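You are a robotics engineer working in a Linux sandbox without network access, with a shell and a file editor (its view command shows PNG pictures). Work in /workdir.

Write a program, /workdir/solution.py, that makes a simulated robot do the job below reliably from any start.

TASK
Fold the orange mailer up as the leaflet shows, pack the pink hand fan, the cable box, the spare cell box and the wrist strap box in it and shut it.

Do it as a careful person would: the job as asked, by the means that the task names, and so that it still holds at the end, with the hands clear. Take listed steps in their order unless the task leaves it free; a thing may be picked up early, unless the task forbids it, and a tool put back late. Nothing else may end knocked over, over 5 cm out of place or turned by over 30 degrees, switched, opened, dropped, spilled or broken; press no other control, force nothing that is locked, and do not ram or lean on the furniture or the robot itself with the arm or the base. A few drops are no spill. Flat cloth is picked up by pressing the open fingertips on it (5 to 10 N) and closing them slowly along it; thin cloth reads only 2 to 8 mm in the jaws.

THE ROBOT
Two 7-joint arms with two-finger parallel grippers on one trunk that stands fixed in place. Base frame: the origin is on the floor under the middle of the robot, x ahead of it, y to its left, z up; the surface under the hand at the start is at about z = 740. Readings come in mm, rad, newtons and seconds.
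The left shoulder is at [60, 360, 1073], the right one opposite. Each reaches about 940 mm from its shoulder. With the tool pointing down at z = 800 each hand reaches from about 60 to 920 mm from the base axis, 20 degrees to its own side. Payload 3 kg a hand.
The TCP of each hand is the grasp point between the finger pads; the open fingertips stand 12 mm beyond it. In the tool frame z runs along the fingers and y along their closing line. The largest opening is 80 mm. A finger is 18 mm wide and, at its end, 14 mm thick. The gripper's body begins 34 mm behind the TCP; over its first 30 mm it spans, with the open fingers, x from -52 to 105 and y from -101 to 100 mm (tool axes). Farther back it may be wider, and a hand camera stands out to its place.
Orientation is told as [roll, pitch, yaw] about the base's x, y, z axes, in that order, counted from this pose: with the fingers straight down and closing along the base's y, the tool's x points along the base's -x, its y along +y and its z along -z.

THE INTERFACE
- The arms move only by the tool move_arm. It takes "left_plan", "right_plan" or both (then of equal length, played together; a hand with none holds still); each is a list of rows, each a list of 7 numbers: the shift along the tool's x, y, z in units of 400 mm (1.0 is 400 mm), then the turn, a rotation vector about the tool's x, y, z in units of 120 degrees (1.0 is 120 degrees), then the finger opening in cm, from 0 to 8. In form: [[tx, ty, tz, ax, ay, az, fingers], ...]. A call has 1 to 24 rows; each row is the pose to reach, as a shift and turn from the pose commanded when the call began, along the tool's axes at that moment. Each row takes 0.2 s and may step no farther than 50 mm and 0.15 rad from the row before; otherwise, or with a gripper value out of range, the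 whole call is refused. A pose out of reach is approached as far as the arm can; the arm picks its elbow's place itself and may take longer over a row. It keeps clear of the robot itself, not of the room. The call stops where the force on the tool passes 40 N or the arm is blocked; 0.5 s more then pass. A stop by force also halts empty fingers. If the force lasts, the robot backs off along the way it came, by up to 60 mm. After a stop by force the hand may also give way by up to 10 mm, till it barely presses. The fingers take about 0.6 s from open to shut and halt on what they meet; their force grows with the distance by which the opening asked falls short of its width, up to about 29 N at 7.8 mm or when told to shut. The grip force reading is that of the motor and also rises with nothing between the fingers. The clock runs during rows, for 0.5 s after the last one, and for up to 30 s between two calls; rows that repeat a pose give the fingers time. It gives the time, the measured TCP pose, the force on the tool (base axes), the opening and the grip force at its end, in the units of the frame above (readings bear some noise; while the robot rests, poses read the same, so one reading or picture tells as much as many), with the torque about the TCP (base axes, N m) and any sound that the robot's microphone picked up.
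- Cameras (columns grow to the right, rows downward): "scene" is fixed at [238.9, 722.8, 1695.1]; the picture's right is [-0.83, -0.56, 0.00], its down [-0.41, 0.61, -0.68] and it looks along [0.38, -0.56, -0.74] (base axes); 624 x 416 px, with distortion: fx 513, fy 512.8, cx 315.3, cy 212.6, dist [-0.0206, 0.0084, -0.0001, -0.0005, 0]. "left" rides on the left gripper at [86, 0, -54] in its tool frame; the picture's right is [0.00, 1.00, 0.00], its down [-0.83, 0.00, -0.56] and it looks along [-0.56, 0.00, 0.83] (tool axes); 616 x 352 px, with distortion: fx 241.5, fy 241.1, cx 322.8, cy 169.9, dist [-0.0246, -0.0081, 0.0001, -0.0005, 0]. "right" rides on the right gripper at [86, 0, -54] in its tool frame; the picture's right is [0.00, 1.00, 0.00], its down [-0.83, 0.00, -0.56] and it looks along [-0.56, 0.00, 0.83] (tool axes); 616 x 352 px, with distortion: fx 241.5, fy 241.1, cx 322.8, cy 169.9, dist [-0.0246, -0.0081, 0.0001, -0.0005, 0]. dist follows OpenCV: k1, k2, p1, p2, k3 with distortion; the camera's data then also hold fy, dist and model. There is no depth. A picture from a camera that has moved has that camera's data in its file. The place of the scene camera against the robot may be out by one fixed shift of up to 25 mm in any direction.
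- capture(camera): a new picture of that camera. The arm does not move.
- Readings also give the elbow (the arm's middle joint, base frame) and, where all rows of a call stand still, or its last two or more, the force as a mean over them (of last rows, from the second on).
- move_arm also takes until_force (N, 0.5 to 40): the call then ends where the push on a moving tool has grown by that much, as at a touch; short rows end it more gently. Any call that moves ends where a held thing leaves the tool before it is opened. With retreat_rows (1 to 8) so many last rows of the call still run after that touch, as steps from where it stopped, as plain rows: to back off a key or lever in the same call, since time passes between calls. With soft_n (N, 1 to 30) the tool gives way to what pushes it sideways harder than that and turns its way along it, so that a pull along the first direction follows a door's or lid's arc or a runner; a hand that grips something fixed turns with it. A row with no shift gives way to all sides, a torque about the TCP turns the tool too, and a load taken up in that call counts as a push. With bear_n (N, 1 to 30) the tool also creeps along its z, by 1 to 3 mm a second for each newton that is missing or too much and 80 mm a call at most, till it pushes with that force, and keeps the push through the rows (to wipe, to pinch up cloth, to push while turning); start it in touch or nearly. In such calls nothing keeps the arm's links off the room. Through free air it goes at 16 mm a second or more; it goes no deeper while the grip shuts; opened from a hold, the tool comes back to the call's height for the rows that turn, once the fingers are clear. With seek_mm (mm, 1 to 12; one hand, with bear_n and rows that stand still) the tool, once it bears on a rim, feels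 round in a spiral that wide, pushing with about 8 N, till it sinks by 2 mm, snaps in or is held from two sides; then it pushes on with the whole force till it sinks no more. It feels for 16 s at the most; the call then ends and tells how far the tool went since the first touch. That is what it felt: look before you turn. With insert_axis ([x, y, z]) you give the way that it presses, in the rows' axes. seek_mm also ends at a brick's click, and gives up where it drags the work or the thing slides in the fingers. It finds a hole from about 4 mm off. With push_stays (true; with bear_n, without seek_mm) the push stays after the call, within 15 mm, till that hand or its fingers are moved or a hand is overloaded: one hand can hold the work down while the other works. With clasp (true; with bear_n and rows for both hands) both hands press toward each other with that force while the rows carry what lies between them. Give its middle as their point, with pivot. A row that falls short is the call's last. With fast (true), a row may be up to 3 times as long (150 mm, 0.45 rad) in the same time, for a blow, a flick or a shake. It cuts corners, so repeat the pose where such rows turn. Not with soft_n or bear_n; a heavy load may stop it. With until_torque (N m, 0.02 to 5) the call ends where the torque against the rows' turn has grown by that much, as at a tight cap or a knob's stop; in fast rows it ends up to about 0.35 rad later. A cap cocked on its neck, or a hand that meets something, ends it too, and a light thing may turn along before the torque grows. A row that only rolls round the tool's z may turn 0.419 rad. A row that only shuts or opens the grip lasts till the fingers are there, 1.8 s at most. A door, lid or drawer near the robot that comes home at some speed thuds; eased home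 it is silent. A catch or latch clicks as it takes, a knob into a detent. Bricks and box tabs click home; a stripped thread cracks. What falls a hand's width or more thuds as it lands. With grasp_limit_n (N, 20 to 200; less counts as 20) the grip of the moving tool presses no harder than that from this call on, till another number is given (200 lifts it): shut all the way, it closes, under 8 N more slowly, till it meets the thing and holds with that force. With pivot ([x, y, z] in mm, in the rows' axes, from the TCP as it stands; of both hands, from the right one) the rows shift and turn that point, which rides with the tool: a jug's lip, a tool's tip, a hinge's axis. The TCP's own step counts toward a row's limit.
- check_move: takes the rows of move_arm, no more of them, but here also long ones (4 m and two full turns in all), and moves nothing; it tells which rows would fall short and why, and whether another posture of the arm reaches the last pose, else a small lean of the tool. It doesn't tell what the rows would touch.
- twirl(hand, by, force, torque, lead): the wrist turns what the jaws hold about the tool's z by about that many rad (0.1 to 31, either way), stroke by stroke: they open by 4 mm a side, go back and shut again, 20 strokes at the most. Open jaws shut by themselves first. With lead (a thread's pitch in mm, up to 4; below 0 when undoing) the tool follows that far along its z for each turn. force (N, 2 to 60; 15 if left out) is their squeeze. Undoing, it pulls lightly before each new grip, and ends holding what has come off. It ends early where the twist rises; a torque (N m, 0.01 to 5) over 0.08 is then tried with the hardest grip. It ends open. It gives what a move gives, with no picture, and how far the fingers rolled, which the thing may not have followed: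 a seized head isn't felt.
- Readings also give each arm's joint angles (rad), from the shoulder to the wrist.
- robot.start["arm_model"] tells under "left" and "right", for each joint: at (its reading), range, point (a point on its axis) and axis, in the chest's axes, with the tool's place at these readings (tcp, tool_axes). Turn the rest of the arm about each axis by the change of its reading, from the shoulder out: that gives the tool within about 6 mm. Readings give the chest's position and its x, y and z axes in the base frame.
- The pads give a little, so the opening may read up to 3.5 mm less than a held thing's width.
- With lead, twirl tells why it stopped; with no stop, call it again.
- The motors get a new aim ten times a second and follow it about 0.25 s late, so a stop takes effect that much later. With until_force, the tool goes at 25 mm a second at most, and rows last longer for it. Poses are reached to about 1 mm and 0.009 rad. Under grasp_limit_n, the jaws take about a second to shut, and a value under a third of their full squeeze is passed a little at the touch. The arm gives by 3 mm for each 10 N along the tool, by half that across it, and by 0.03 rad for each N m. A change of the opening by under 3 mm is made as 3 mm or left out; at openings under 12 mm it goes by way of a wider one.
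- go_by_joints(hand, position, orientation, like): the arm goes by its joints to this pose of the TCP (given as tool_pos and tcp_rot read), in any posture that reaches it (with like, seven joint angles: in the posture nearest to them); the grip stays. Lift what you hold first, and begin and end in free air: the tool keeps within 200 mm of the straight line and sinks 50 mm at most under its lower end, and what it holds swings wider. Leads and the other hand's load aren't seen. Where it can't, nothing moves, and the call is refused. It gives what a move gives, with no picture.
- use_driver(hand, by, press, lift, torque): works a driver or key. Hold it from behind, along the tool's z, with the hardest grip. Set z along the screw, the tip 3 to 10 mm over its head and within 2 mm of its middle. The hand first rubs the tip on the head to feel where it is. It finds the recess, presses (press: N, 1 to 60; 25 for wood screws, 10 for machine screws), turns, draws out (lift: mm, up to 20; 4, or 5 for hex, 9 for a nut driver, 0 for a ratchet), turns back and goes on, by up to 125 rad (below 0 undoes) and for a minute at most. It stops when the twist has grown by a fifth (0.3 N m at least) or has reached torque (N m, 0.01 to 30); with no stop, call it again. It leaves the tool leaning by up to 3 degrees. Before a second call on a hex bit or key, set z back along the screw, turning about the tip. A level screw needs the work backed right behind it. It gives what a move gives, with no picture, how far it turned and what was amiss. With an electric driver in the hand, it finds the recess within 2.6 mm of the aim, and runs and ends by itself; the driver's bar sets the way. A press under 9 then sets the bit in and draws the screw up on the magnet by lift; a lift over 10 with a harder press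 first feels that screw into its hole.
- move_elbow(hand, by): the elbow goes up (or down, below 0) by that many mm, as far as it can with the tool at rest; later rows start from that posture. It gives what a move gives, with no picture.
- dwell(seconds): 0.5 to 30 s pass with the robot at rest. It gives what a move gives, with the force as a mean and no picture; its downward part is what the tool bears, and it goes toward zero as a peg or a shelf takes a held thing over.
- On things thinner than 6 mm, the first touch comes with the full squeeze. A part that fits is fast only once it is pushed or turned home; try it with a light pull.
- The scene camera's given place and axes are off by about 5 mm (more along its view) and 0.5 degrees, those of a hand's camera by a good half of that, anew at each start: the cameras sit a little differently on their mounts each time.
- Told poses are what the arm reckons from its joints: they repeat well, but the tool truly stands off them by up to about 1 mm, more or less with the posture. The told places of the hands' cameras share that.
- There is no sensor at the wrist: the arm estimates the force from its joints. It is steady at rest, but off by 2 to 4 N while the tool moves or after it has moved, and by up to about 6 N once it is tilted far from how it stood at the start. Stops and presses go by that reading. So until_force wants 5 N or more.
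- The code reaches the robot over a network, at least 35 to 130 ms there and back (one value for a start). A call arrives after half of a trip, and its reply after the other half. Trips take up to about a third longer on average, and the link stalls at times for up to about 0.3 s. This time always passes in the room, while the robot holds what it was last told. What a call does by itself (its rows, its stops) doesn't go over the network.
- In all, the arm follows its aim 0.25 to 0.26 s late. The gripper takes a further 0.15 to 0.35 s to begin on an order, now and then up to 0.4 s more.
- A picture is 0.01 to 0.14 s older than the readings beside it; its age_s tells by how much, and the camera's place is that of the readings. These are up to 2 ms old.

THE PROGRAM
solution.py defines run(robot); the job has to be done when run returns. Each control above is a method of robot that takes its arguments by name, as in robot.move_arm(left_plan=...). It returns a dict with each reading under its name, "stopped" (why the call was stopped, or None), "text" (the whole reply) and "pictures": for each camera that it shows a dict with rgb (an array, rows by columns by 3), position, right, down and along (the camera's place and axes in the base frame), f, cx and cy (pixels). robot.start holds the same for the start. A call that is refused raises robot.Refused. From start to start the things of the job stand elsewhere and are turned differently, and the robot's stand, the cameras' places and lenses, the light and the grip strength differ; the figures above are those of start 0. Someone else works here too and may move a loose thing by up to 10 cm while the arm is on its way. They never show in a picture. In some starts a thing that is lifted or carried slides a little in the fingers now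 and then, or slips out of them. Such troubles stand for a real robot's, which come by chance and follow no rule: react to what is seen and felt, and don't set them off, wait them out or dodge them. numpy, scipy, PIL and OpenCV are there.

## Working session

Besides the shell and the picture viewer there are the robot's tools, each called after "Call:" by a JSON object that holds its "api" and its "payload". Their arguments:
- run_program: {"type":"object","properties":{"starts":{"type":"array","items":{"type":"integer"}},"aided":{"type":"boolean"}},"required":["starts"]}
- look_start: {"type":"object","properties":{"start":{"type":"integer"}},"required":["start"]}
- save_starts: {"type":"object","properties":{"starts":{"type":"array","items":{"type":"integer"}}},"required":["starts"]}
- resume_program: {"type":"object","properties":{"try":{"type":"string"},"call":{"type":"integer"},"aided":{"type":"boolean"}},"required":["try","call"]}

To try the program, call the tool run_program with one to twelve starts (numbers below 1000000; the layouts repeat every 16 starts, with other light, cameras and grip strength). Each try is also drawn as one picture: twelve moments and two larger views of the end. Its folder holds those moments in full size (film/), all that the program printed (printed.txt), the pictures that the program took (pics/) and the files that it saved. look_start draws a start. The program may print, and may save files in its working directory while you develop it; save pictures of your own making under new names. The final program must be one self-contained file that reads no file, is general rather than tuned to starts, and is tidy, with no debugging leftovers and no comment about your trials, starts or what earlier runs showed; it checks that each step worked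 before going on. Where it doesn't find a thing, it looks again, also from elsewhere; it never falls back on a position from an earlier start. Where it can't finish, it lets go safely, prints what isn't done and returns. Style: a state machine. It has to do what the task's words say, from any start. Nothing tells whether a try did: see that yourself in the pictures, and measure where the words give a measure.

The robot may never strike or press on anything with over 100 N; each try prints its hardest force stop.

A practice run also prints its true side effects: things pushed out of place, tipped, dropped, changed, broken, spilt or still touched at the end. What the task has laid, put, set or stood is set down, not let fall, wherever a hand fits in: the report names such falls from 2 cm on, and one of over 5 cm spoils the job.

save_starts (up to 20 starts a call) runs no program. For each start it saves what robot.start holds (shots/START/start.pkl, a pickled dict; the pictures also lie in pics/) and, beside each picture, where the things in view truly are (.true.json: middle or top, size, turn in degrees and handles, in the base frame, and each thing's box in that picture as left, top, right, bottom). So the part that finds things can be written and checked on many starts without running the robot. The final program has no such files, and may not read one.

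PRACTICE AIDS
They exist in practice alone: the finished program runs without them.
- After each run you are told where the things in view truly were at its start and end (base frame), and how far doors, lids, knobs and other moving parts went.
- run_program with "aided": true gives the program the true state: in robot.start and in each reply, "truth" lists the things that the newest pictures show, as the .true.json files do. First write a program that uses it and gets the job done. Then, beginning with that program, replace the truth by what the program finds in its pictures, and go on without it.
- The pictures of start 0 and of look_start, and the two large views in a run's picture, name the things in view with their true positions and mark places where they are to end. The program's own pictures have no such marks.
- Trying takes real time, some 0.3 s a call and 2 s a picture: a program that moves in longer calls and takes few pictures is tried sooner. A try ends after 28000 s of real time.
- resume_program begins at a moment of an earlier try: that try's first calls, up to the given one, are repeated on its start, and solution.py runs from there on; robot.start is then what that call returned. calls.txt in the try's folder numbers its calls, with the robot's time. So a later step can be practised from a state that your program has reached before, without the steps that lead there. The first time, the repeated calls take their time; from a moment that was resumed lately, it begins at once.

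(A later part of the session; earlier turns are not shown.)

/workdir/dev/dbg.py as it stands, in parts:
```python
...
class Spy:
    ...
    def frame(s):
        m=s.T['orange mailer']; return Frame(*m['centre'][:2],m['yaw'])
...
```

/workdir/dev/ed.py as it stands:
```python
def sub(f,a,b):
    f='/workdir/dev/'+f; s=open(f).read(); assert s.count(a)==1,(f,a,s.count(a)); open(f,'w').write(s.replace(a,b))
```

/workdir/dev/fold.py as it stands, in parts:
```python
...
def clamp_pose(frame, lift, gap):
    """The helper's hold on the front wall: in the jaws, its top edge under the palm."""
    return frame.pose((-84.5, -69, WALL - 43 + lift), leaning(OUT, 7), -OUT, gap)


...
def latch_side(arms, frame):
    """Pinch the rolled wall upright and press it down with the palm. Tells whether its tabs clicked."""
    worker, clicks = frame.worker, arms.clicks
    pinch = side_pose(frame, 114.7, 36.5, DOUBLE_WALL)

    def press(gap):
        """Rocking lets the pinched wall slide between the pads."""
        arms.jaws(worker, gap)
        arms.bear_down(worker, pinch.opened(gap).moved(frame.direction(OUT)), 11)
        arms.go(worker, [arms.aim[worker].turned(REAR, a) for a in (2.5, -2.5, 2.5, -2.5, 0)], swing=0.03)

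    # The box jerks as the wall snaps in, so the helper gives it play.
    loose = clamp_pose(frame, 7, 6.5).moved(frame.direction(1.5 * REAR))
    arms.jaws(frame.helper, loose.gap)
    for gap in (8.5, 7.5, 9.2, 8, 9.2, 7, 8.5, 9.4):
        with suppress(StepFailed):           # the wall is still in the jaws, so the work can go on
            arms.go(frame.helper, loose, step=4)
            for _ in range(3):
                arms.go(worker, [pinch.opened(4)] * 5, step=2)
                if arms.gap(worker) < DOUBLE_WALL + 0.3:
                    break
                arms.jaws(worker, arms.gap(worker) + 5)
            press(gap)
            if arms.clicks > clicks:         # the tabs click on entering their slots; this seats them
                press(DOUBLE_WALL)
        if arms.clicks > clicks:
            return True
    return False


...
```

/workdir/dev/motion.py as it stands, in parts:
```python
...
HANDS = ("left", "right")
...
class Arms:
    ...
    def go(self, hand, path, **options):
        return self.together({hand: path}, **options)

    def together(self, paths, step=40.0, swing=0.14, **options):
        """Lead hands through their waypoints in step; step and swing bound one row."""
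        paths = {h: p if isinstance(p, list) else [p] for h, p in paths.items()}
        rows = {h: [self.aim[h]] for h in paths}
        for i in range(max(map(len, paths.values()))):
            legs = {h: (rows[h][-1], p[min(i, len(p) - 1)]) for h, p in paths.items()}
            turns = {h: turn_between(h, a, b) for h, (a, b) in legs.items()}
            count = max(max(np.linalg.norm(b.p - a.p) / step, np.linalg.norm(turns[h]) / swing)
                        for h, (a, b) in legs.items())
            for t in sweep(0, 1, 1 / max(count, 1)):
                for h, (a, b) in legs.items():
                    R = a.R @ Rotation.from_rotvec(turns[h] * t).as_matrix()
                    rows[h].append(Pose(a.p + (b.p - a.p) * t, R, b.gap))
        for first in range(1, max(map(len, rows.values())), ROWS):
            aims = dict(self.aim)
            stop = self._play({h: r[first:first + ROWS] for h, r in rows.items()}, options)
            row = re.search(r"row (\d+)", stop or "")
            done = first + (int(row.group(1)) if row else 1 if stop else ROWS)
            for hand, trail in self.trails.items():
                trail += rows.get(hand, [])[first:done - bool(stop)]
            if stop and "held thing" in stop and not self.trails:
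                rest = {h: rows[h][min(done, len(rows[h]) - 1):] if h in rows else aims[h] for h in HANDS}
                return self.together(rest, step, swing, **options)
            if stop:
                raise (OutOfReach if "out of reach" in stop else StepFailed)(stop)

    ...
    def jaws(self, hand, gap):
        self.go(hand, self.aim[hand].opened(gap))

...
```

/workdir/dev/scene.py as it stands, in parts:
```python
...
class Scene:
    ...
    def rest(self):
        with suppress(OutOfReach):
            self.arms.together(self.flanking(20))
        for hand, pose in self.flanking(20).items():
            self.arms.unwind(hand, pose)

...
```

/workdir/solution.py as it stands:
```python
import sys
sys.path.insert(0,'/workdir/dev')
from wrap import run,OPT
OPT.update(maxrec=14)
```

```bash
cd /workdir; cat dev/job.py dev/scene.py
```

```text
from contextlib import suppress
from collections import Counter
from functools import partial
from pack import *
# ---------------------------------------------------------------- the state machine


class Job:
    """Each state is a method that returns the next one. After every piece of hand work
    comes `check`, which looks at the mailer, and `choose`, which goes by what was seen."""

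    TRIES = 12

    def __init__(self, robot):
        self.arms = Arms(robot)
        self.scene = Scene(self.arms)
        self.station = None
        self.expected, self.tries = {}, Counter()

    def run(self, state):
        while state:
            try:
                state = state()
            except (StepFailed, self.arms.robot.Refused) as trouble:
                print("Backing off:", trouble)
                state = self.recover

    def attempt(self, state, subject, *details):
        self.tries[state, subject] += 1
        return partial(state, subject, *details) if self.tries[state, subject] <= self.TRIES else self.give_up

    def with_room(self, zone, frames, *work):
        """That piece of work, or first the clearing away of goods that lie in its zone."""
        for name in Planner(self.scene).in_the_way(zone, frames):
            return self.attempt(self.clear_away, name, [(zone, frames)])
        return self.attempt(*work)

    def astray(self):
        """Whether the mailer needs bringing to the station; once a wing is in, its handle is out of reach."""
        mailer = self.scene.mailer
        mark, play, spin = (250 * REAR, 15, 9) if mailer["back"] < 35 else (MIDDLE, 45, 14)
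        shift = np.linalg.norm(mailer.frame().point(mark) - self.station.point(mark))
        wings_in = max(mailer["wing", side] for side in SIDES) > 30
        return not wings_in and (shift > play or abs(wrap(mailer["yaw"] - self.station.yaw)) > spin)

    def survey(self):
        self.scene.survey()
        self.station = Planner(self.scene).station()
        return self.check

    def check(self):
        self.scene.track(self.expected)
        self.expected = {}
        return self.choose

    def choose(self):
        scene, mailer = self.scene, self.scene.mailer
        if scene.missing():
            return self.attempt(self.search_goods, len(scene.packed))
        planner = Planner(scene)
        flat = [flap for flap in FLAPS if mailer[flap.name] < flap.enough and mailer["back"] < 35]
        for spare, flap, side in product((12, -12, -30) if len(flat) == 2 else (12,), flat, SIDES):
            if planner.can_fold(flap, mailer.frame(side), spare):
                return self.with_room(flap_zone(mailer, flap), [mailer.frame()], self.raise_flap, flap, side)
        if flat or self.astray():
            goals = planner.place_to_fold(flat[0], self.station) if flat else [self.station]
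            handles = [flap for flap in FLAPS if flap not in flat] if mailer["back"] < 35 else FLAPS[:1]
            flap, camera, frames = planner.route(handles, goals)
            return self.with_room(slide_zone(mailer, flap), frames, self.move_mailer, flap, camera, frames)
        ears = [s for s in SIDES if min(mailer["front ear", s], mailer["back ear", s]) < 55 and mailer["outer", s] < 15]
        if mailer["back"] < 77 and len(ears) == 2:
            return self.with_room(STATION_ZONE, [self.station], self.raise_back, self.station.side)
        for side in ears:
            return self.attempt(self.turn_ears, side)
        for side in set(SIDES) - scene.latched:
            return self.attempt(self.lock_side, side)
        for name, good in scene.packed.items():
            if isinstance(good, Fan) and len(scene.packed) == 1 and mailer.frame().local(good.frame().origin)[1] < 20:
                return self.attempt(self.stow_fan, name)
        grips = {name: planner.grip(name)[1] for name in GOODS if name in scene.goods}
        for name, grip in grips.items():
            if grip:
                return self.attempt(self.pack, name) if grip.packs else self.attempt(self.clear_away, name, [])
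        if grips:
            return self.give_up
        if mailer["lid"] > 83:
            return None
        for side in SIDES:
            if mailer["wing", side] < 68 and mailer["lid"] < 20:
                return self.attempt(self.turn_wing, side)
        slope = 90 - mailer["lid"]
        if slope < 50 and (ridge(slope) + 68.6 * ray(slope - mailer["tuck"]))[1] < -80:
            return self.attempt(self.reopen, self.station.side)
        return self.attempt(self.shut, self.station.side)

    def search_goods(self, _):
        scene = self.scene
        if len(scene.latched) == 2:
            self.arms.go("right", upright(scene.mailer.frame(), (270, -50, 200), OUT))
            look_inside(scene, "right")
        scene.find_goods(scene.wide_views())
        return self.check

    def clear_away(self, name, claims):
        park(self.scene, name, claims + [(STATION_ZONE, [self.station]), (card_zone(self.scene.mailer), [self.scene.mailer.frame()])])
        return self.check

    def raise_flap(self, flap, side):
        self.expected = {flap.name: flap.enough + 10}
        flap.fold(self.scene, self.scene.mailer.frame(side), retry=self.tries[self.raise_flap, flap] - 1)
        return self.check

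    def move_mailer(self, flap, camera, frames):
        slide(self.scene, flap, camera, frames)
        return self.check

    def raise_back(self, side):
        self.expected = {"back": 85, "lid": 1, "tuck": 3}
        fold_back_wall(self.scene, self.scene.mailer.frame(side))
        return self.check

    def turn_ears(self, side):
        fold_ears(self.scene, self.scene.mailer.frame(side))
        self.expected = {("back ear", side): 79, ("front ear", side): 79}
        return self.check

    def lock_side(self, side):
        self.expected = {(name, side): 90 for name in SIDE_WALL}
        if fold_side(self.scene, self.scene.mailer.frame(side)):
            self.scene.latched.add(side)
        return self.check

    def pack(self, name):
        put_in = pack_fan if isinstance(GOODS[name], Fan) else pack_carton
        look_inside(self.scene, put_in(self.scene, name))
        return self.check

    def stow_fan(self, name):
        look_inside(self.scene, push_fan_back(self.scene, self.scene.packed[name]))
        return self.check

    def turn_wing(self, side):
        self.expected = {("wing", side): 82}
        fold_wing(self.scene, self.scene.mailer.frame(side))
        return self.check

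    def shut(self, side):
        self.expected = {"lid": 90, "tuck": 90, ("wing", 1): 90, ("wing", -1): 90}
        shut_lid(self.scene, self.scene.mailer.frame(side))
        return self.check

    def reopen(self, side):
        self.expected = {"lid": 8}
        reopen_lid(self.scene, self.scene.mailer.frame(side))
        return self.check

    def recover(self):
        self.tries[self.recover] += 1
        if self.tries[self.recover] > 5 * self.TRIES:
            return self.give_up
        self.arms.back_off()
        self.scene.rest()
        return self.check if self.scene.mailer else self.survey

    def give_up(self):
        scene, undone = self.scene, []
        if len(scene.latched) < 2:
            undone.append("the mailer is not folded up")
        undone += [f"the {name} is not packed" for name in GOODS if name not in scene.packed]
        print("Not done:", ", ".join(undone + ["the mailer is not shut"]))
        with suppress(StepFailed, self.arms.robot.Refused):
            self.arms.back_off()


def run(robot):
    job = Job(robot)
    job.run(job.survey)
from itertools import cycle
from sight import *
from fold import *


class Scene:
    """What the robot knows of the table, and the looks that keep it true."""

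    def __init__(self, arms):
        self.arms = arms
        self.mounts = {hand: np.zeros(6) for hand in HANDS}
        self.middle = Frame(500, 0, -90)
        self.viewpoints = cycle([(0, 0), (110, 0), (50, 70), (170, 40)])
        self.mailer = self.ground = self.doubted = None
        self.goods, self.packed, self.latched = {}, {}, set()
        self.hold_trim = 0                   # how much farther out than it looks the held wall was felt to be

    def view(self, hand):
        return View(self.arms.robot.capture(camera=hand)["pictures"][hand], self.arms.pose(hand), self.mounts[hand])

    def both_sides(self, spot, fingers, camera):
        return {frame.worker: frame.pose(spot, fingers, camera, 80) for frame in map(self.middle.on, SIDES)}

    def flanking(self, y):
        """High on either side of the mailer, the cameras on it."""
        return self.both_sides((300, y, 260), leaning(-OUT, 15), OUT)

    def rest(self):
        with suppress(OutOfReach):
            self.arms.together(self.flanking(20))
        for hand, pose in self.flanking(20).items():
            self.arms.unwind(hand, pose)

    def views_from(self, poses):
        self.arms.together({hand: [pose, pose] for hand, pose in poses.items()})
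        self.arms.true_aims()
        return [self.view(hand) for hand in poses]

    def wide_views(self):
        """Pictures of the whole table, taken from other places each time."""
        x, y = next(self.viewpoints)
        return (self.views_from(self.both_sides((230 + x, y - 100, 330), -UP, -REAR)) + self.views_from(self.flanking(20))
                + self.views_from(self.both_sides((250 + x, y + 60, 330), -UP, REAR)))

    def survey(self):
        """Find the flat blank, true the cameras on it, and find the goods and the free table."""
        views = self.wide_views()
        blank = Mailer(dict.fromkeys(PANELS, 0.0), colour="orange", x=self.middle.x + 40, y=self.middle.y, yaw=0)
        blank = fit(views, search_place(views, blank, 294, 180))
        blank = fit(views, blank, mounts=list(self.mounts.values()), searches=(6, 4, 3, 3))
        if agreement(views, blank) < 0.9:
            raise StepFailed("no flat mailer is in sight")
        self.find_goods(views)
        self.ground = Ground(views[:2] + views[4:], [blank, *self.goods.values()])
        self.goods = {name: good for name, good in self.goods.items() if self.on_table(good.frame().origin)}
        self.mailer = blank

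    def on_table(self, point):
        return self.ground.bears(point) if self.ground else 200 < point[0] < 920 and abs(point[1]) < 700

    def on_bare_table(self, point):
        return self.on_table(point) and not (self.ground and self.ground.is_covered(point))

    def missing(self):
        return [name for name in GOODS if name not in self.goods and name not in self.packed]

    def find_goods(self, views):
        for name in self.missing():
            found = find_good(views, GOODS[name], self.on_bare_table) or find_good(views, GOODS[name], self.on_table)
            if found:
                self.goods[name] = found

    def follow(self, hand, name):
        """Look at one of the goods from close by. Returns how far it is from where it was thought to be."""
        views, before = [self.view(hand)], self.goods.pop(name)
        there = before.frame().origin
        nearby = find_good(views, GOODS[name], lambda p: self.on_bare_table(p) and np.linalg.norm(p - there) < 170, whole=False)
        found = max(fit(views, before, searches=(8, 5, 3, 3)), nearby or before, key=lambda good: agreement(views, good, 10))
        if agreement(views, found, 10) < 0.65:
            raise StepFailed(f"the {name} is no longer there")
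        self.goods[name] = found
        return np.linalg.norm(found.frame().origin - there)

    def track(self, expected):
        """Look at the mailer from rest; expected holds the likely angles of the creases just worked on."""
        self.middle = Frame(np.clip(self.mailer["x"], 470, 580), np.clip(self.mailer["y"], -110, 60), -90)
        views = self.views_from(self.flanking(-90)) if self.mailer.but(expected)["back"] > 35 else []
        self.rest()
        views = [view.ignore(self.packed.values()) for view in views + self.views_from(self.flanking(20))]
        self.mailer = locate_mailer(views, self.mailer, expected)
        self.latched = {side for side in self.latched if self.mailer["outer", side] > 78}
        self.mailer.update({(name, side): 90 for name in SIDE_WALL for side in self.latched})

    def glance(self, hand, expected):
        """Measure some creases of the mailer while it is held fast."""
        seen = refit_mailer([self.view(hand)], self.mailer.but(expected), expected)
        self.mailer.update({name: seen[name] for name in expected})

    def confirm(self, hand, play=9):
        """Make sure, just before touching it, that the mailer is still where it was.
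        A doubt that the wider look has just cleared up is not raised again."""
        views, there = [self.view(hand).ignore(self.packed.values())], self.mailer.frame().origin
        cleared, self.doubted = self.doubted is not None and np.linalg.norm(there - self.doubted) < 5, None
        shift = np.linalg.norm(fit(views, self.mailer).frame().origin - there)
        if not cleared and (shift > play or agreement(views, self.mailer, 30) < 0.75):
            self.doubted = there
            raise StepFailed("the mailer has been moved")
```

```bash
cd /workdir; cat dev/pack.py dev/wrap.py dev/dbg.py; ls -d runs/* 2>/dev/null | tail -12; ls
```

```text
from plan import *
# ---------------------------------------------------------------- packing
# The gripper is as wide as the box, so it leans to bring its fingertips down to the floor.

SLOTS = {"spare cell box": (-66, -21, 21.5), "cable box": (-13, -24, 11), "wrist strap box": (47, -29, -16)}


def take(scene, name, packing):
    """Grip one of the goods, looking at it on the way down. Returns the hand, the grip and its pose."""
    arms, lift, looks = scene.arms, 90, 0
    while True:
        hand, grip, pose = Planner(scene).grip(name)
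        if not grip or packing and not grip.packs:
            raise StepFailed(f"the hand can't get at the {name}")
        if not lift:
            break
        if looks == 0:
            arms.go(hand, pose.at_height(200))
        if lift > 50:
            arms.go(hand, arms.aim[hand].at_height(pose.p[2] - TABLE_Z + lift))
        arms.go(hand, [pose.moved(lift * UP)] * 3, step=25)
        looks += 1
        if looks > 7:
            raise StepFailed(f"the {name} does not keep its place")
        lift = 90 if scene.follow(hand, name) > 8 else 36 if lift > 50 else 0
    arms.go(hand, pose.moved(32 * UP))
    arms.go(hand, pose, until_force=8)
    arms.jaws(hand, grip.squeeze)
    if not arms.holds(hand) or abs(arms.gap(hand) - grip.width) > 4:
        raise StepFailed(f"the {name} is not in the jaws")
    arms.trails[hand] = [arms.aim[hand]]
    return hand, grip, arms.aim[hand]


def let_go(arms, hand, grip):
    arms.trails.clear()
    arms.jaws(hand, grip.width + 6)
    arms.go(hand, arms.aim[hand].moved(-24 * arms.aim[hand].R[:, 2]), step=6)
    arms.go(hand, arms.aim[hand].at_height(135), step=20)


def park(scene, name, claims):
    """Set one of the goods down where it is out of the way."""
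    arms = scene.arms
    hand, grip, pose = take(scene, name, packing=False)
    place, there = Planner(scene).parking(name, hand, pose, claims)
    del scene.goods[name]
    arms.go(hand, [pose.moved(40 * UP), there.moved(40 * UP), there.moved(12 * UP)], step=18)
    arms.go(hand, there.moved(UP), step=3)
    let_go(arms, hand, grip)
    scene.goods[name] = place


def carry_to(arms, hand, frame, pose):
    """Take the load round the upright lid and in over a side wall."""
    lifted = arms.aim[hand].at_height(pose.p[2] - TABLE_Z)
    way = [upright(frame, (330 * MIRROR[hand], y, pose.p[2] - TABLE_Z - 7), frame.axes.T @ pose.R[:, 0], pose.gap)
           for y in (frame.local(lifted.p)[1], -50)]
    arms.go(hand, [lifted, *way, pose], step=25)


def pack_fan(scene, name):
    arms = scene.arms
    hand, grip, _ = take(scene, name, packing=True)
    frame = scene.mailer.frame(-MIRROR[hand])
    del scene.goods[name]

    def over_box(y, z, gap=0):
        Q = turn(OUT, 12) @ turn(REAR, 8)
        return frame.pose((-15, y, z), Q @ -UP, Q @ -OUT, gap)

    carry_to(arms, hand, frame.on(1), over_box(-42, 135))
    arms.go(hand, [over_box(-23, 125), over_box(-22, 90)], step=10)
    arms.go(hand, over_box(-22, 48), step=4)
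    arms.trails.clear()
    arms.jaws(hand, 26)
    arms.wait(0.5)
    arms.go(hand, over_box(-22, 70, 26), step=5)
    arms.go(hand, [over_box(-30, 100, 26), over_box(-60, 130, 26)])
    return hand


def push_fan_back(scene, fan):
    """Slide the fan against the back wall, which leaves the front of the box to the cartons."""
    arms = scene.arms
    frame = scene.mailer.frame(1 if cosd(fan["yaw"] - scene.mailer["yaw"]) > 0 else -1)
    way = [upright(frame, p, gap=50) for p in ((290, -50, 150), (-15, -52, 120))]
    arms.go(frame.worker, way)
    arms.go(frame.worker, upright(frame, (-15, -52, 36), gap=50), step=9)
    arms.go(frame.worker, upright(frame, (-15, 12, 36), gap=50), step=6)
    arms.go(frame.worker, [upright(frame, p, gap=50) for p in ((-15, 0, 36), (-15, -10, 130))], step=20)
    return frame.worker


def pack_carton(scene, name):
    arms, frame = scene.arms, scene.mailer.frame()
    hand, grip, _ = take(scene, name, packing=True)
    x, y, roll = SLOTS[name]
    del scene.goods[name]

    def over_slot(z):
        return frame.pose((x, y, z), leaning(-OUT, roll), -REAR, grip.squeeze)

    floor = CARD + 1.5 + grip.tips[2] * cosd(roll) + grip.width / 2 * abs(sind(roll))
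    carry_to(arms, hand, frame, over_slot(floor + 95))
    arms.go(hand, over_slot(floor + 25), step=12)
    arms.go(hand, over_slot(floor), step=4)
    let_go(arms, hand, grip)
    return hand


def look_inside(scene, hand):
    """Take stock of the open box."""
    frame = scene.mailer.frame(MIRROR[hand])
    scene.arms.go(hand, Pose(frame.point((0, -50, 150)), scene.arms.aim[hand].R, 80))
    views = scene.views_from({hand: upright(frame, (15, -50, 140), OUT)})
    scene.packed = {}
    for name in GOODS.keys() - scene.goods.keys():
        found = find_good(views, GOODS[name].but({"z": CARD}), lambda p: (np.abs(frame.local(p)[:2]) < (105, 68)).all(),
                          whole=False, least=0.4)
        if found:
            scene.packed[name] = found
    scene.arms.go(hand, upright(frame, (270, -50, 200), OUT))
"debug wrapper: logs calls and truth, saves views and job states"
import sys,time,json
sys.path.insert(0,'/workdir/dev')
import job as J, scene as S, motion
from dbg import *
from shots import true_mailer,fine_mailer,NAMES,TN
from functools import partial
OPT=dict(fix=False,stop=None,resume=None,maxrec=4)
def nm(k): return short(TN[k])
class DScene(S.Scene):
    def view(s,hand):
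        spy=s.arms.robot; r=spy.capture(camera=hand); p=dict(r['pictures'][hand]); s.fresh=getattr(s,'fresh',set())|{t['name'] for t in r.get('truth') or []}; t=s.arms.pose(hand)
        pickle.dump(dict({k:v for k,v in p.items() if k!='rgb'},png=cv2.imencode('.png',p['rgb'])[1],cam=hand,T=dict(spy.T),fresh={t['name'] for t in r.get('truth') or []},tool=(t.p,t.R,t.gap),mount=s.mounts[hand].copy(),tag=sys._getframe(1).f_code.co_name if 'views_from' not in (sys._getframe(1).f_code.co_name,sys._getframe(2).f_code.co_name) else '',state=spy.state,
            mailer=dict(s.mailer or {}),expected=getattr(s,'exp',None)),open(f'view{spy.n:03d}.pkl','wb'))
        return S.View(p,t,s.mounts[hand])
    def track(s,expected):
        s.exp=dict(expected); s.fresh=set(); spy=s.arms.robot
        vf=s.views_from; keep=[]; s.views_from=lambda p:keep.append(vf(p)) or keep[-1]
        try: super().track(expected)
        finally: s.exp=None; del s.views_from
        m=s.mailer; o=f"  seen {m['x']:.0f},{m['y']:.0f},{m['yaw']:.0f} agree {S.agreement(sum(keep,[]),m,30):.2f} "
        if 'orange mailer' in spy.T:
            t=true_mailer(spy.T); t.update({k:np.nan for k in TN if 'orange mailer '+TN[k] not in s.fresh}); e=[m['x']-t['x'],m['y']-t['y'],wrap(m['yaw']-t['yaw'])]
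            o+='err %.1f,%.1f,%.1f '%tuple(e)+' '.join(f"{nm(k)}={m[k]:.0f}/{t[k]:.0f}" for k in TN if k in expected or abs(m[k]-t[k])>12)
            if OPT['fix']:
                if np.hypot(*e[:2])>3.5 or abs(e[2])>1.5: m.update({k:t[k] for k in S.PLACE}); o+=' FIXPOSE'
                for k in TN:
                    if (m[k] or k in expected) and abs(m[k]-t[k])>14: m[k]=t[k]; o+=' FIX'+nm(k)
        else: o+=' '.join(f"{nm(k)}={m[k]:.0f}" for k in expected)
        for n,g in s.packed.items(): o+=f" {n[:4]}{np.round(m.frame().local(g.frame().origin)[:2]).astype(int).tolist()}" if 'pack' in spy.state or 'stow' in spy.state else ''
        print(o,file=spy.f,flush=True)
import pack
_c=pack.carry_to
def carry_to(arms,hand,frame,pose):
    _c(arms,hand,frame,pose); DJob.me.scene.view(hand)
pack.carry_to=carry_to
import cv2
class DJob(J.Job):
    def __init__(s,robot):
        super().__init__(robot); s.scene=DScene(s.arms); DJob.me=s
    def run(s,state):
        spy=s.arms.robot; rec=0
        while state:
            name=getattr(state,'func',state).__name__; a=getattr(state,'args',())
            label=name+(f"({getattr(a[0],'name',a[0])})" if a else '')
            if name=='choose':
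                sc=s.scene; pickle.dump(dict(scene={k:v for k,v in vars(sc).items() if k!='arms'},job={k:v for k,v in vars(s).items() if k not in('arms','scene','tries')},aim=s.arms.aim),open(f'state{spy.n:03d}.pkl','wb'))
            elif name!='check': print(f"## {spy.n} {label} t={s.arms.reading['clock']:.0f}",file=spy.f,flush=True)
            if name not in('check','choose'): spy.state=label
            if OPT['stop'] and label.startswith(OPT['stop']): return
            try: state=state()
            except (StepFailed,spy.Refused) as e:
                print(f'## FAIL {label}: {e}',file=spy.f,flush=True); print('FAIL',label,str(e)[:70]); state=s.recover; rec+=1
                if rec>OPT['maxrec']: return
        print('## end',spy.n,file=spy.f,flush=True)
def run(robot):
    spy=Spy(robot); spy.Refused=robot.Refused; spy.state=''; job=DJob(spy)
    if OPT['resume']:
        tr,n=OPT['resume']; d=pickle.load(open(f'/workdir/runs/{tr}/state{n:03d}.pkl','rb')); spy.n=n
        vars(job.scene).update(d['scene']); vars(job).update(d['job']); job.arms.aim=d['aim']
        return job.run(job.choose)
    job.run(job.survey)
import numpy as np
from motion import *
import shape
SH={'left ':'L','right ':'R','outer wall':'out','inner wall':'in','wall top':'top','front ear':'fe','back ear':'be','front wall':'F','back wall':'B','lid wing':'w','tuck flap':'tuck','orange mailer ':''}
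def short(n):
    for a,b in SH.items(): n=n.replace(a,b)
    return n
LIM=[[-2.86,2.86],[-1.73,1.73],[-2.86,2.86],[0.105,3.037],[-2.86,2.86],[-0.576,3.124],[-3.648,2.077]]
STD=('clock','left_','right_','chest','left joints allow','right joints allow','stops so far')
def swivel(r,h):
    "elbow's angle out of the upright plane through shoulder and wrist; >0 outward"
    import kin
    P=kin.fk(h,r[h+'_joint angles'],True)[2]; a=unit(P[4]-P[0]); e=P[3]-P[0]; side=unit(np.cross(a,UP))*MIRROR[h]; up=unit(UP-a*a[2])
    return np.degrees(np.arctan2(e@side,e@up))
class Spy:
    """wraps robot: logs each call to log.txt, keeps truth"""
    def __init__(s,robot):
        s.r=robot; s.start=robot.start; s.T={}; s.A={}; s.n=0; s.f=open('log.txt','w'); s.tag=''; s.M=None; s.lastM=''; s.warn=''; s.quiet=False; s.last=robot.start; s.note(robot.start,'start',HANDS)
    def note(s,r,name,hands):
        ch=[]
        for t in r.get('truth') or []:
            s.T[t['name']]=t
            if 'now' in t:
                k=short(t['name'])
                if abs(t['now']-s.A.get(k,0))>0.9: ch.append(f"{k}={t['now']:.0f}"); s.A[k]=t['now']
        o=f"{s.n} {s.tag} "; s.tag=''
        m=s.T.get('orange mailer')
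        if m: s.M=Frame(*m['centre'][:2],m['yaw'])
        if name=='capture':
            if ch: print(o+'cap '+' '.join(ch),file=s.f,flush=True)
            return
        M=s.M or Frame(0,0,0)
        for h in hands:
            o+=f"{h[0]}{np.round(M.local(r[h+'_tool_pos']),1).tolist()}F{np.round(r[h+'_contact_force']@M.axes).astype(int).tolist()}g{r[h+'_grip_width']:.{int(7<r[h+'_grip_width']<13)}f} "
        if m:
            ms=f"M{[int(v) for v in m['centre']]}{m['yaw']:.0f}t{m['tilt']} ".replace('742]','741]')
            if ms!=s.lastM: o+=ms; s.lastM=ms
        o+=' '.join(sorted(ch))+s.warn; s.warn=''
        for h in hands:
            for i,q in enumerate(r[h+'_joint angles']):
                lo,hi=LIM[i]
                if min(q-lo,hi-q)<0.12 or (i==2 and abs(q)>1.7): o+=f' {h[0]}J{i+1}={q:.2f}'
        for h in hands:
            w=swivel(r,h)
            if abs(w)>12: o+=f' {h[0]}sw{w:.0f}'
        if not 'jf' in vars(s): s.jf=open('joints.txt','w')
        print(s.n,*[f"{h[0]} {np.round(r[h+'_joint angles'],2).tolist()} {swivel(r,h):.0f}" for h in HANDS],file=s.jf,flush=True)
        o+=' '.join(' !'+l[:150] for l in r['text'].split('\n') if l and not l.startswith(STD))
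        print(o.replace(', ',','),file=s.f,flush=True)
    def __getattr__(s,name):
        def call(**kw):
            if name=='move_arm': s.clear(kw)
            r=getattr(s.r,name)(**kw); s.n+=1
            if 'left_tool_pos' in r: s.last=r
            if name!='check_move': s.note(r,name,[h for h in HANDS if h+'_plan' in kw or kw.get('hand')==h] or HANDS)
            return r
        return call
    def frame(s):
        m=s.T['orange mailer']; return Frame(*m['centre'][:2],m['yaw'])
    def clear(s,kw):
        n=len(kw.get('left_plan') or kw.get('right_plan')); best=(1e9,''); low=(1e9,''); sp=1e9
        for i in sorted(set(list(range(0,n,2))+[n-1])):
            P={}
            for h in HANDS:
                R=Rotation.from_euler('xyz',s.last[h+'_tcp_rot']).as_matrix()@TOOL_DOWN; p=np.array(s.last[h+'_tool_pos']); g=s.last[h+'_grip_width']
                if h+'_plan' in kw:
                    w=np.array(kw[h+'_plan'][i]); p=p+R@w[:3]*400; R=R@Rotation.from_rotvec(w[3:6]*np.radians(120)).as_matrix(); g=w[6]*10
                    low=min(low,shape.lowest(Pose(p,R,g))); sp=min(sp,spare_reach(h,Pose(p,R,g)))
                P[h]=Pose(p,R,g)
            best=min(best,shape.between(P['left'],P['right']))
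        if best[0]<15: s.warn+=f' HH{best[0]:.0f}:{best[1]}'
        if low[0]<12: s.warn+=f' LOW{low[0]:.0f}:{low[1]}'
        if sp<25: s.warn+=f' REACH{sp:.0f}'
import pickle,os
class DArms(Arms):
    """keeps the aims per call so that a try can be resumed at any moment"""
    def __init__(s,spy,tr=None,call=0):
        super().__init__(spy); s.base=call; s.hist={}
        f=f'/workdir/runs/{tr}/aims.pkl'
        if tr and os.path.exists(f):
            s.hist={k:v for k,v in pickle.load(open(f,'rb')).items() if k<=call}
            if s.hist: s.aim={h:Pose(*v) for h,v in s.hist[max(s.hist)].items()}
    def _play(s,rows,options):
        r=super()._play(rows,options)
        s.hist[s.base+s.robot.n]={h:(a.p,a.R,a.gap) for h,a in s.aim.items()}
        pickle.dump(s.hist,open('aims.pkl','wb'))
        return r
runs/078_start87
runs/078_start94
runs/079_start110
runs/079_start111
runs/079_start112
runs/079_start113
runs/079_start114
runs/079_start115
runs/079_start116
runs/079_start117
runs/079_start118
runs/079_start119
dev
pics
runs
shots
solution.py
start0
v
```

```bash
cd /workdir; for s in 112 113 116; do echo == $s; grep -n -B7 -A4 "FAIL lock_side" runs/079_start$s/log.txt | cut -c1-330; done
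```

```text
== 112
191-212  r[97.3,-4.7,105.8]F[0,0,1]g78 Rbe=88 Rin=21 Rout=84 Rtop=58
192-213  r[85.2,-4.6,69.0]F[1,-1,4]g63 Rbe=96 Rin=57 Rout=90 Rtop=55
193-214  r[101.4,-3.7,50.6]F[-1,0,-1]g28 M[500,10,741]-89t0 B=82 Rbe=89 Rin=98 Rtop=58 !stopped in row 15 (right hand): the held thing left the tool; the commanded pose is now the measured one
194-215  l[-87.6,-69.3,46.4]F[-1,3,30]g3 r[100.7,-3.2,50.3]F[1,-2,2]g28  lsw18
195-216  r[105.5,-2.9,49.3]F[0,-2,4]g18 Rin=108
196-217  l[-86.8,-69.3,46.3]F[-1,2,2]g3 M[500,11,741]-89t0 Rtop=59 lsw18 !stopped in row 1 (right hand): the held thing left the tool; the commanded pose is now the measured one
197-218  l[-88.5,-69.9,43.4]F[-2,1,3]g6 r[105.6,-2.8,48.2]F[-1,0,0]g18 M[500,10,741]-89t0 B=83 F=88 lsw18 !stopped in row 1 (left hand): the force on the tool passed its limit at 54 N (the readings are from after the stop); the commanded pose is now the mea
198:## FAIL lock_side(1): stopped in row 1 (left hand): the force on the tool passed its limit at 54 N (the readings are from after the stop); the commanded pose is now the measured one
199-## 218 recover t=428
200-219  r[105.3,-2.8,48.6]F[-2,0,0]g34 Rin=101 Rtop=57
201-220  r[95.9,-3.8,102.9]F[1,-1,-3]g34 M[499,0,754]-90t6 F=87 Lout=6 Rin=80 Rout=84 Rtop=42
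202-221  l[-97.5,-71.4,43.6]F[-1,1,2]g22 M[500,0,754]-90t6  lsw18
--
221-243  r[176.7,-4.2,82.2]F[3,-2,1]g80 
222-244  r[91.5,-4.0,99.1]F[6,0,1]g80 Rbe=90 Rfe=90 Rout=90
223-245  r[101.5,-2.7,50.7]F[-2,-1,0]g29 Rin=106 Rtop=49 !stopped in row 19 (right hand): the held thing left the tool; the commanded pose is now the measured one
224-246  l[-85.9,-69.9,46.0]F[3,2,29]g3 r[101.3,-1.5,50.2]F[-1,-2,1]g29  lsw19
225-247  r[105.7,-1.1,49.0]F[-2,-2,2]g19 Rin=114 Rtop=52
226-248  l[-85.7,-69.9,45.9]F[-1,1,0]g3 B=82 Rin=117 Rtop=51 lsw19 !stopped in row 1 (right hand): the held thing left the tool; the commanded pose is now the measured one
227-249  l[-88.1,-70.4,43.4]F[0,1,2]g6 r[105.4,-1.3,48.6]F[1,0,-2]g18 M[499,19,741]-89t0 F=88 lsw19 !stopped in row 1 (left hand): the force on the tool passed its limit at 40 N (the readings are from after the stop); the commanded pose is now the mea
228:## FAIL lock_side(1): stopped in row 1 (left hand): the force on the tool passed its limit at 40 N (the readings are from after the stop); the commanded pose is now the measured one
229-## 249 recover t=477
230-250  r[105.2,-1.3,48.9]F[0,0,0]g34 Rin=107
231-251  r[97.4,-3.4,103.4]F[0,0,-2]g34 M[498,11,753]-89t6 Lout=6 Rbe=89 Rin=79 Rout=84 Rtop=39
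232-252  l[-96.1,-69.3,43.7]F[0,1,1]g22  lsw19
== 113
188-209  r[97.4,-2.2,106.0]F[-2,1,1]g78 Rbe=88 Rin=18 Rout=85 Rtop=61
189-210  r[85.3,-1.8,69.5]F[1,0,3]g63 B=80 Rbe=96 Rin=55 Rout=90 Rtop=56
190-211  r[101.5,-0.8,50.4]F[1,1,0]g27 M[497,21,741]-89t0 B=82 Rbe=90 Rin=98 Rtop=59 !stopped in row 15 (right hand): the held thing left the tool; the commanded pose is now the measured one
191-212  l[-87.6,-68.9,46.1]F[-1,2,30]g3 r[101.0,-3.2,50.3]F[1,0,3]g27 M[498,21,741]-88t0  lsw17
192-213  r[105.6,-2.9,49.2]F[1,-2,5]g18 Rin=107 Rtop=60
193-214  l[-86.7,-68.3,45.9]F[0,2,1]g6 M[497,22,741]-88t0 F=88 lsw17 !stopped in row 1 (right hand): the held thing left the tool; the commanded pose is now the measured one
194-215  l[-85.7,-69.2,44.1]F[1,1,0]g6 r[106.7,0.2,48.3]F[0,0,0]g18 M[497,22,741]-89t0  lsw17 !stopped in row 1 (left hand): the force on the tool passed its limit at 58 N (the readings are from after the stop); the commanded pose is now the mea
195:## FAIL lock_side(1): stopped in row 1 (left hand): the force on the tool passed its limit at 58 N (the readings are from after the stop); the commanded pose is now the measured one
196-## 215 recover t=427
197-216  r[106.4,-2.6,48.8]F[0,1,1]g34 M[498,22,741]-88t0 B=83 Rin=99 Rout=89 Rtop=59
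198-217  r[97.5,-4.6,103.1]F[1,0,-1]g34 M[498,12,753]-89t6 Lout=6 Rbe=88 Rin=77 Rout=84 Rtop=44
199-218  l[-94.8,-70.1,44.4]F[1,1,0]g22 M[498,13,753]-89t6  lsw17
== 116
262-281  r[98.1,-3.5,106.0]F[-1,0,3]g78 Rbe=89 Rin=18 Rout=86 Rtop=59
263-282  r[87.0,-3.1,68.6]F[-1,-1,4]g63 B=81 Rbe=94 Rin=53 Rout=89 Rtop=60
264-283  r[102.1,-3.4,49.6]F[-1,-1,1]g28 B=82 Rbe=89 Rin=96 !stopped in row 15 (right hand): the held thing left the tool; the commanded pose is now the measured one
265-284  l[-86.1,-69.5,46.0]F[-1,3,29]g3 r[102.0,-2.7,49.9]F[-1,-3,2]g28  lsw18
266-285  r[106.5,-2.7,49.1]F[-3,-2,6]g18 Rin=107
267-286  l[-86.3,-69.6,45.9]F[1,2,0]g12.5 Rtop=61 lsw18 !stopped in row 1 (right hand): the held thing left the tool; the commanded pose is now the measured one
268-287  l[-86.6,-69.9,43.6]F[1,1,1]g6 r[106.7,-2.9,48.3]F[0,-2,1]g18 F=88 lsw18 !stopped in row 1 (left hand): the force on the tool passed its limit at 52 N (the readings are from after the stop); the commanded pose is now the mea
269:## FAIL lock_side(1): stopped in row 1 (left hand): the force on the tool passed its limit at 52 N (the readings are from after the stop); the commanded pose is now the measured one
270-## 287 recover t=564
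271-288  l[-86.5,-69.9,43.6]F[1,0,0]g22  lsw18
272-289  l[-91.9,-70.2,97.8]F[0,-1,0]g22 B=83 Rin=108 lsw18
273-290  r[105.5,-2.6,48.6]F[-2,-2,2]g34 M[442,-70,741]-89t0 Rin=100 Rtop=58
```

```bash
cd /workdir; grep -h "held thing" runs/07[6-9]_start*/log.txt | wc -l; for f in runs/07[6-9]_start*/log.txt; do awk -v f=$f '/^## [0-9]/{st=$3} /held thing/&&!/^##/{print st}' $f; done | sort | uniq -c | sort -rn
```

```text
50
     36 lock_side(1)
      8 lock_side(-1)
      2 pack(wrist
      1 pack(spare
```

```bash
cd /workdir; grep -n -B14 -A14 "no way" runs/079_start115/log.txt | cut -c1-260; n=$(grep -B1 "no way" runs/079_start115/log.txt | head -1 | cut -d' ' -f1); awk -v n=$n '$1>n-8 && $1<n+12' runs/079_start115/joints.txt
```

```text
330-363  l[-304.5,-83.8,271.6]F[0,-2,-1]g80 r[301.1,-93.8,271.4]F[3,1,1]g80  rsw-19
331-366  l[-303.3,25.9,271.9]F[-1,-3,1]g80 r[302.9,16.4,271.7]F[0,-1,2]g80 
332-367  l[-303.4,26.1,271.8]F[-2,-2,0]g80 r[302.7,15.7,271.3]F[0,-1,1]g80 
333-  seen 481,-17,-89 agree 0.96 err 0.6,0.4,0.3  hand[-3, -23]
334-## 369 stow_fan(hand fan) t=687
335-370  r[-14.7,-51.0,131.9]F[0,-1,-1]g50  rJ3=2.12 rsw-22
336-371  r[-13.8,-50.9,48.4]F[-2,-1,4]g50  rJ3=2.37 rsw-25
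337-372  r[-15.2,12.5,47.6]F[0,-1,1]g50  rJ3=2.39 rsw-28
338-373  r[-14.8,-9.3,142.6]F[1,-1,-2]g50  rJ3=2.15 rsw-24
339-374  r[0.0,-49.4,149.8]F[0,0,0]g80  rJ3=2.03 rsw-21
340-375  r[15.5,-49.1,152.3]F[-1,0,0]g80  rJ3=2.26
341-377  r[269.5,-47.0,212.1]F[1,0,0]g80  rJ3=2.14 rsw25
342-378  l[-304.9,-84.5,270.9]F[-1,-2,2]g80 r[300.7,-94.2,271.7]F[1,-1,1]g80  rJ3=2.21 rsw47
343-381  l[-302.9,24.9,272.4]F[0,-2,1]g80 r[302.4,16.4,271.3]F[-1,-2,1]g80  rJ3=1.93 rsw38
344:## FAIL check: it found no way there; nothing moved
345-## 381 recover t=711
346-382  l[-303.4,25.8,271.4]F[0,-2,2]g80 
347-383  l[-315.1,26.5,324.8]F[0,-2,0]g80 
348-384  r[303.2,15.5,271.2]F[-1,-2,1]g80  rJ3=1.93 rsw38
349-385  r[314.8,14.8,324.8]F[1,0,-2]g80  rJ3=2.04 rsw42
350-386  l[-314.9,26.4,324.6]F[0,-2,1]g80 r[314.7,14.9,324.7]F[1,0,-1]g80  rJ3=2.04 rsw42
351-387  l[-303.4,26.0,271.4]F[1,-2,-1]g80 r[302.5,15.4,271.5]F[1,-1,0]g80  rJ3=1.93 rsw38
352-388  r[303.1,15.1,271.9]F[-1,2,-1]g80 
353-389  l[-305.5,-84.3,271.3]F[0,-2,0]g80 r[300.8,-94.8,271.2]F[-1,1,0]g80 
354-392  l[-302.5,25.2,271.8]F[0,0,1]g80 r[302.6,15.3,270.9]F[1,0,-1]g80 
355-393  l[-303.1,26.0,272.0]F[0,-1,1]g80 r[302.6,15.3,271.0]F[1,0,0]g80 
356-  seen 481,-16,-89 agree 0.96 err 0.7,0.6,0.4 
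357-## 395 pack(spare cell box) t=730
358-396  r[394.1,9.0,200.0]F[0,0,0]g52 
374 l [-0.07, -0.23, 0.16, 2.5, 0.39, 0.89, -1.74] -2 r [-1.26, -0.4, 2.03, 2.35, 0.59, 0.69, 0.31] -21
375 l [-0.07, -0.23, 0.16, 2.5, 0.39, 0.89, -1.74] -2 r [-1.51, -0.23, 2.26, 2.41, 0.31, 0.61, -1.1] -10
377 l [-0.07, -0.23, 0.16, 2.5, 0.39, 0.89, -1.74] -2 r [-2.0, 0.51, 2.14, 2.7, -0.6, 0.83, -0.97] 25
378 l [-0.05, -0.61, 0.17, 2.82, 0.44, 0.95, -1.74] -6 r [-2.24, 0.94, 2.21, 2.8, -0.54, 1.03, -1.08] 47
381 l [-0.08, -0.24, 0.17, 2.5, 0.39, 0.89, -1.74] -2 r [-1.88, 0.67, 1.92, 2.49, -0.45, 0.94, -1.18] 38
382 l [-0.08, -0.23, 0.17, 2.5, 0.39, 0.89, -1.74] -2 r [-1.88, 0.67, 1.92, 2.49, -0.45, 0.94, -1.18] 38
383 l [-0.09, -0.31, 0.14, 2.43, 0.35, 1.04, -1.72] -3 r [-1.88, 0.67, 1.92, 2.49, -0.46, 0.94, -1.18] 38
384 l [-0.09, -0.3, 0.14, 2.43, 0.35, 1.04, -1.72] -3 r [-1.88, 0.67, 1.93, 2.49, -0.46, 0.94, -1.18] 38
385 l [-0.09, -0.3, 0.14, 2.43, 0.35, 1.04, -1.72] -3 r [-1.95, 0.73, 2.04, 2.42, -0.43, 1.09, -1.18] 42
386 l [-0.09, -0.3, 0.14, 2.43, 0.35, 1.04, -1.72] -3 r [-1.95, 0.73, 2.04, 2.42, -0.43, 1.09, -1.18] 42
387 l [-0.07, -0.23, 0.16, 2.5, 0.39, 0.89, -1.74] -2 r [-1.89, 0.66, 1.93, 2.49, -0.45, 0.94, -1.18] 38
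388 l [-0.07, -0.23, 0.16, 2.5, 0.39, 0.89, -1.74] -2 r [-0.05, -0.23, 0.06, 2.5, 0.35, 0.91, -1.79] -1
389 l [-0.05, -0.61, 0.17, 2.82, 0.44, 0.96, -1.75] -6 r [-0.04, -0.61, 0.05, 2.82, 0.36, 0.96, -1.78] -2
392 l [-0.08, -0.23, 0.16, 2.5, 0.39, 0.89, -1.74] -2 r [-0.03, -0.23, 0.04, 2.5, 0.35, 0.9, -1.78] -1
```

```bash
cd /workdir/dev; cp motion.py old/motion_079.py; cp fold.py old/fold_079.py; python - <<'E'
from ed import sub
sub('motion.py','''                rest = {h: rows[h][min(done, len(rows[h]) - 1):] if h in rows else aims[h] for h in HANDS}
                return self.together(rest, step, swing, **options)
''','''                rest = {h: rows[h][min(done, len(rows[h]) - 1):] if h in rows else [aims[h]] for h in HANDS}
                self.together({h: way[0] for h, way in rest.items()}, min(step, 2), swing, **options)
                return self.together(rest, step, swing, **options)
''')
sub('fold.py','''    arms.jaws(frame.helper, loose.gap)
''','''    arms.go(frame.helper, clamp_pose(frame, 1, 0), step=3)
    arms.jaws(frame.helper, loose.gap)
''')
E
cd ..; cat dev/build.py; cat dev/use; python dev/build.py; python -m py_compile solution.py; wc solution.py; head -40 solution.py
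```

```text
"concatenate the modules into the self-contained solution"
import re,sys
DOC='''"""Fold the orange mailer, pack the fan and the three cartons into it and shut it.

The hand cameras find the blank by fitting a hinged model of it to its outline. The front
wall and the tuck are creased first and then serve as handles to bring the blank square to
the robot; back wall, ears and side walls follow, then the goods, the wings and the lid.
After each step the mailer is looked at again, and the next step follows from what is seen.
Lengths are in mm and angles in degrees unless said otherwise.
"""
'''
HEAD='''import re
from collections import Counter, namedtuple
from contextlib import suppress
from functools import partial
from itertools import chain, cycle, islice, product

import cv2
import numpy as np
from scipy import ndimage
from scipy.spatial.transform import Rotation

'''
parts=[]
for m in 'motion model sight fold scene plan pack job'.split():
    s=open(f'/workdir/dev/{m}.py').read()
    parts.append(re.sub(r'^(import|from) .*\n','',s,flags=re.M).strip('\n'))
open(sys.argv[1] if len(sys.argv)>1 else '/workdir/solution.py','w').write(DOC+HEAD+'\n\n\n'.join(parts)+'\n')
#!/bin/bash
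# make solution.py the debug wrapper with the given options
cat > /workdir/solution.py <<EE
import sys
sys.path.insert(0,'/workdir/dev')
from wrap import run,OPT
OPT.update($1)
EE
 1712  9912 83000 solution.py
"""Fold the orange mailer, pack the fan and the three cartons into it and shut it.

The hand cameras find the blank by fitting a hinged model of it to its outline. The front
wall and the tuck are creased first and then serve as handles to bring the blank square to
the robot; back wall, ears and side walls follow, then the goods, the wings and the lid.
After each step the mailer is looked at again, and the next step follows from what is seen.
Lengths are in mm and angles in degrees unless said otherwise.
"""
import re
from collections import Counter, namedtuple
from contextlib import suppress
from functools import partial
from itertools import chain, cycle, islice, product

import cv2
import numpy as np
from scipy import ndimage
from scipy.spatial.transform import Rotation

HANDS = ("left", "right")
SIDES = (1, -1)
MIRROR = {"left": -1, "right": 1}
ROWS = 22                                    # per call, which keeps its turn under half a circle
TABLE_Z = 740.0
TIP = 12.0                                   # fingertips beyond the TCP
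SHOULDER = {"left": np.array([60.0, 360.0]), "right": np.array([60.0, -360.0])}
TOOL_DOWN = np.diag([-1.0, 1.0, -1.0])
UP = np.array([0.0, 0.0, 1.0])


class StepFailed(Exception):
    """A step did not have its effect; the state machine decides what follows."""


class OutOfReach(StepFailed):
    """An arm could not follow its rows in the posture that it has."""


def sind(a):
    return np.sin(np.radians(a))
```

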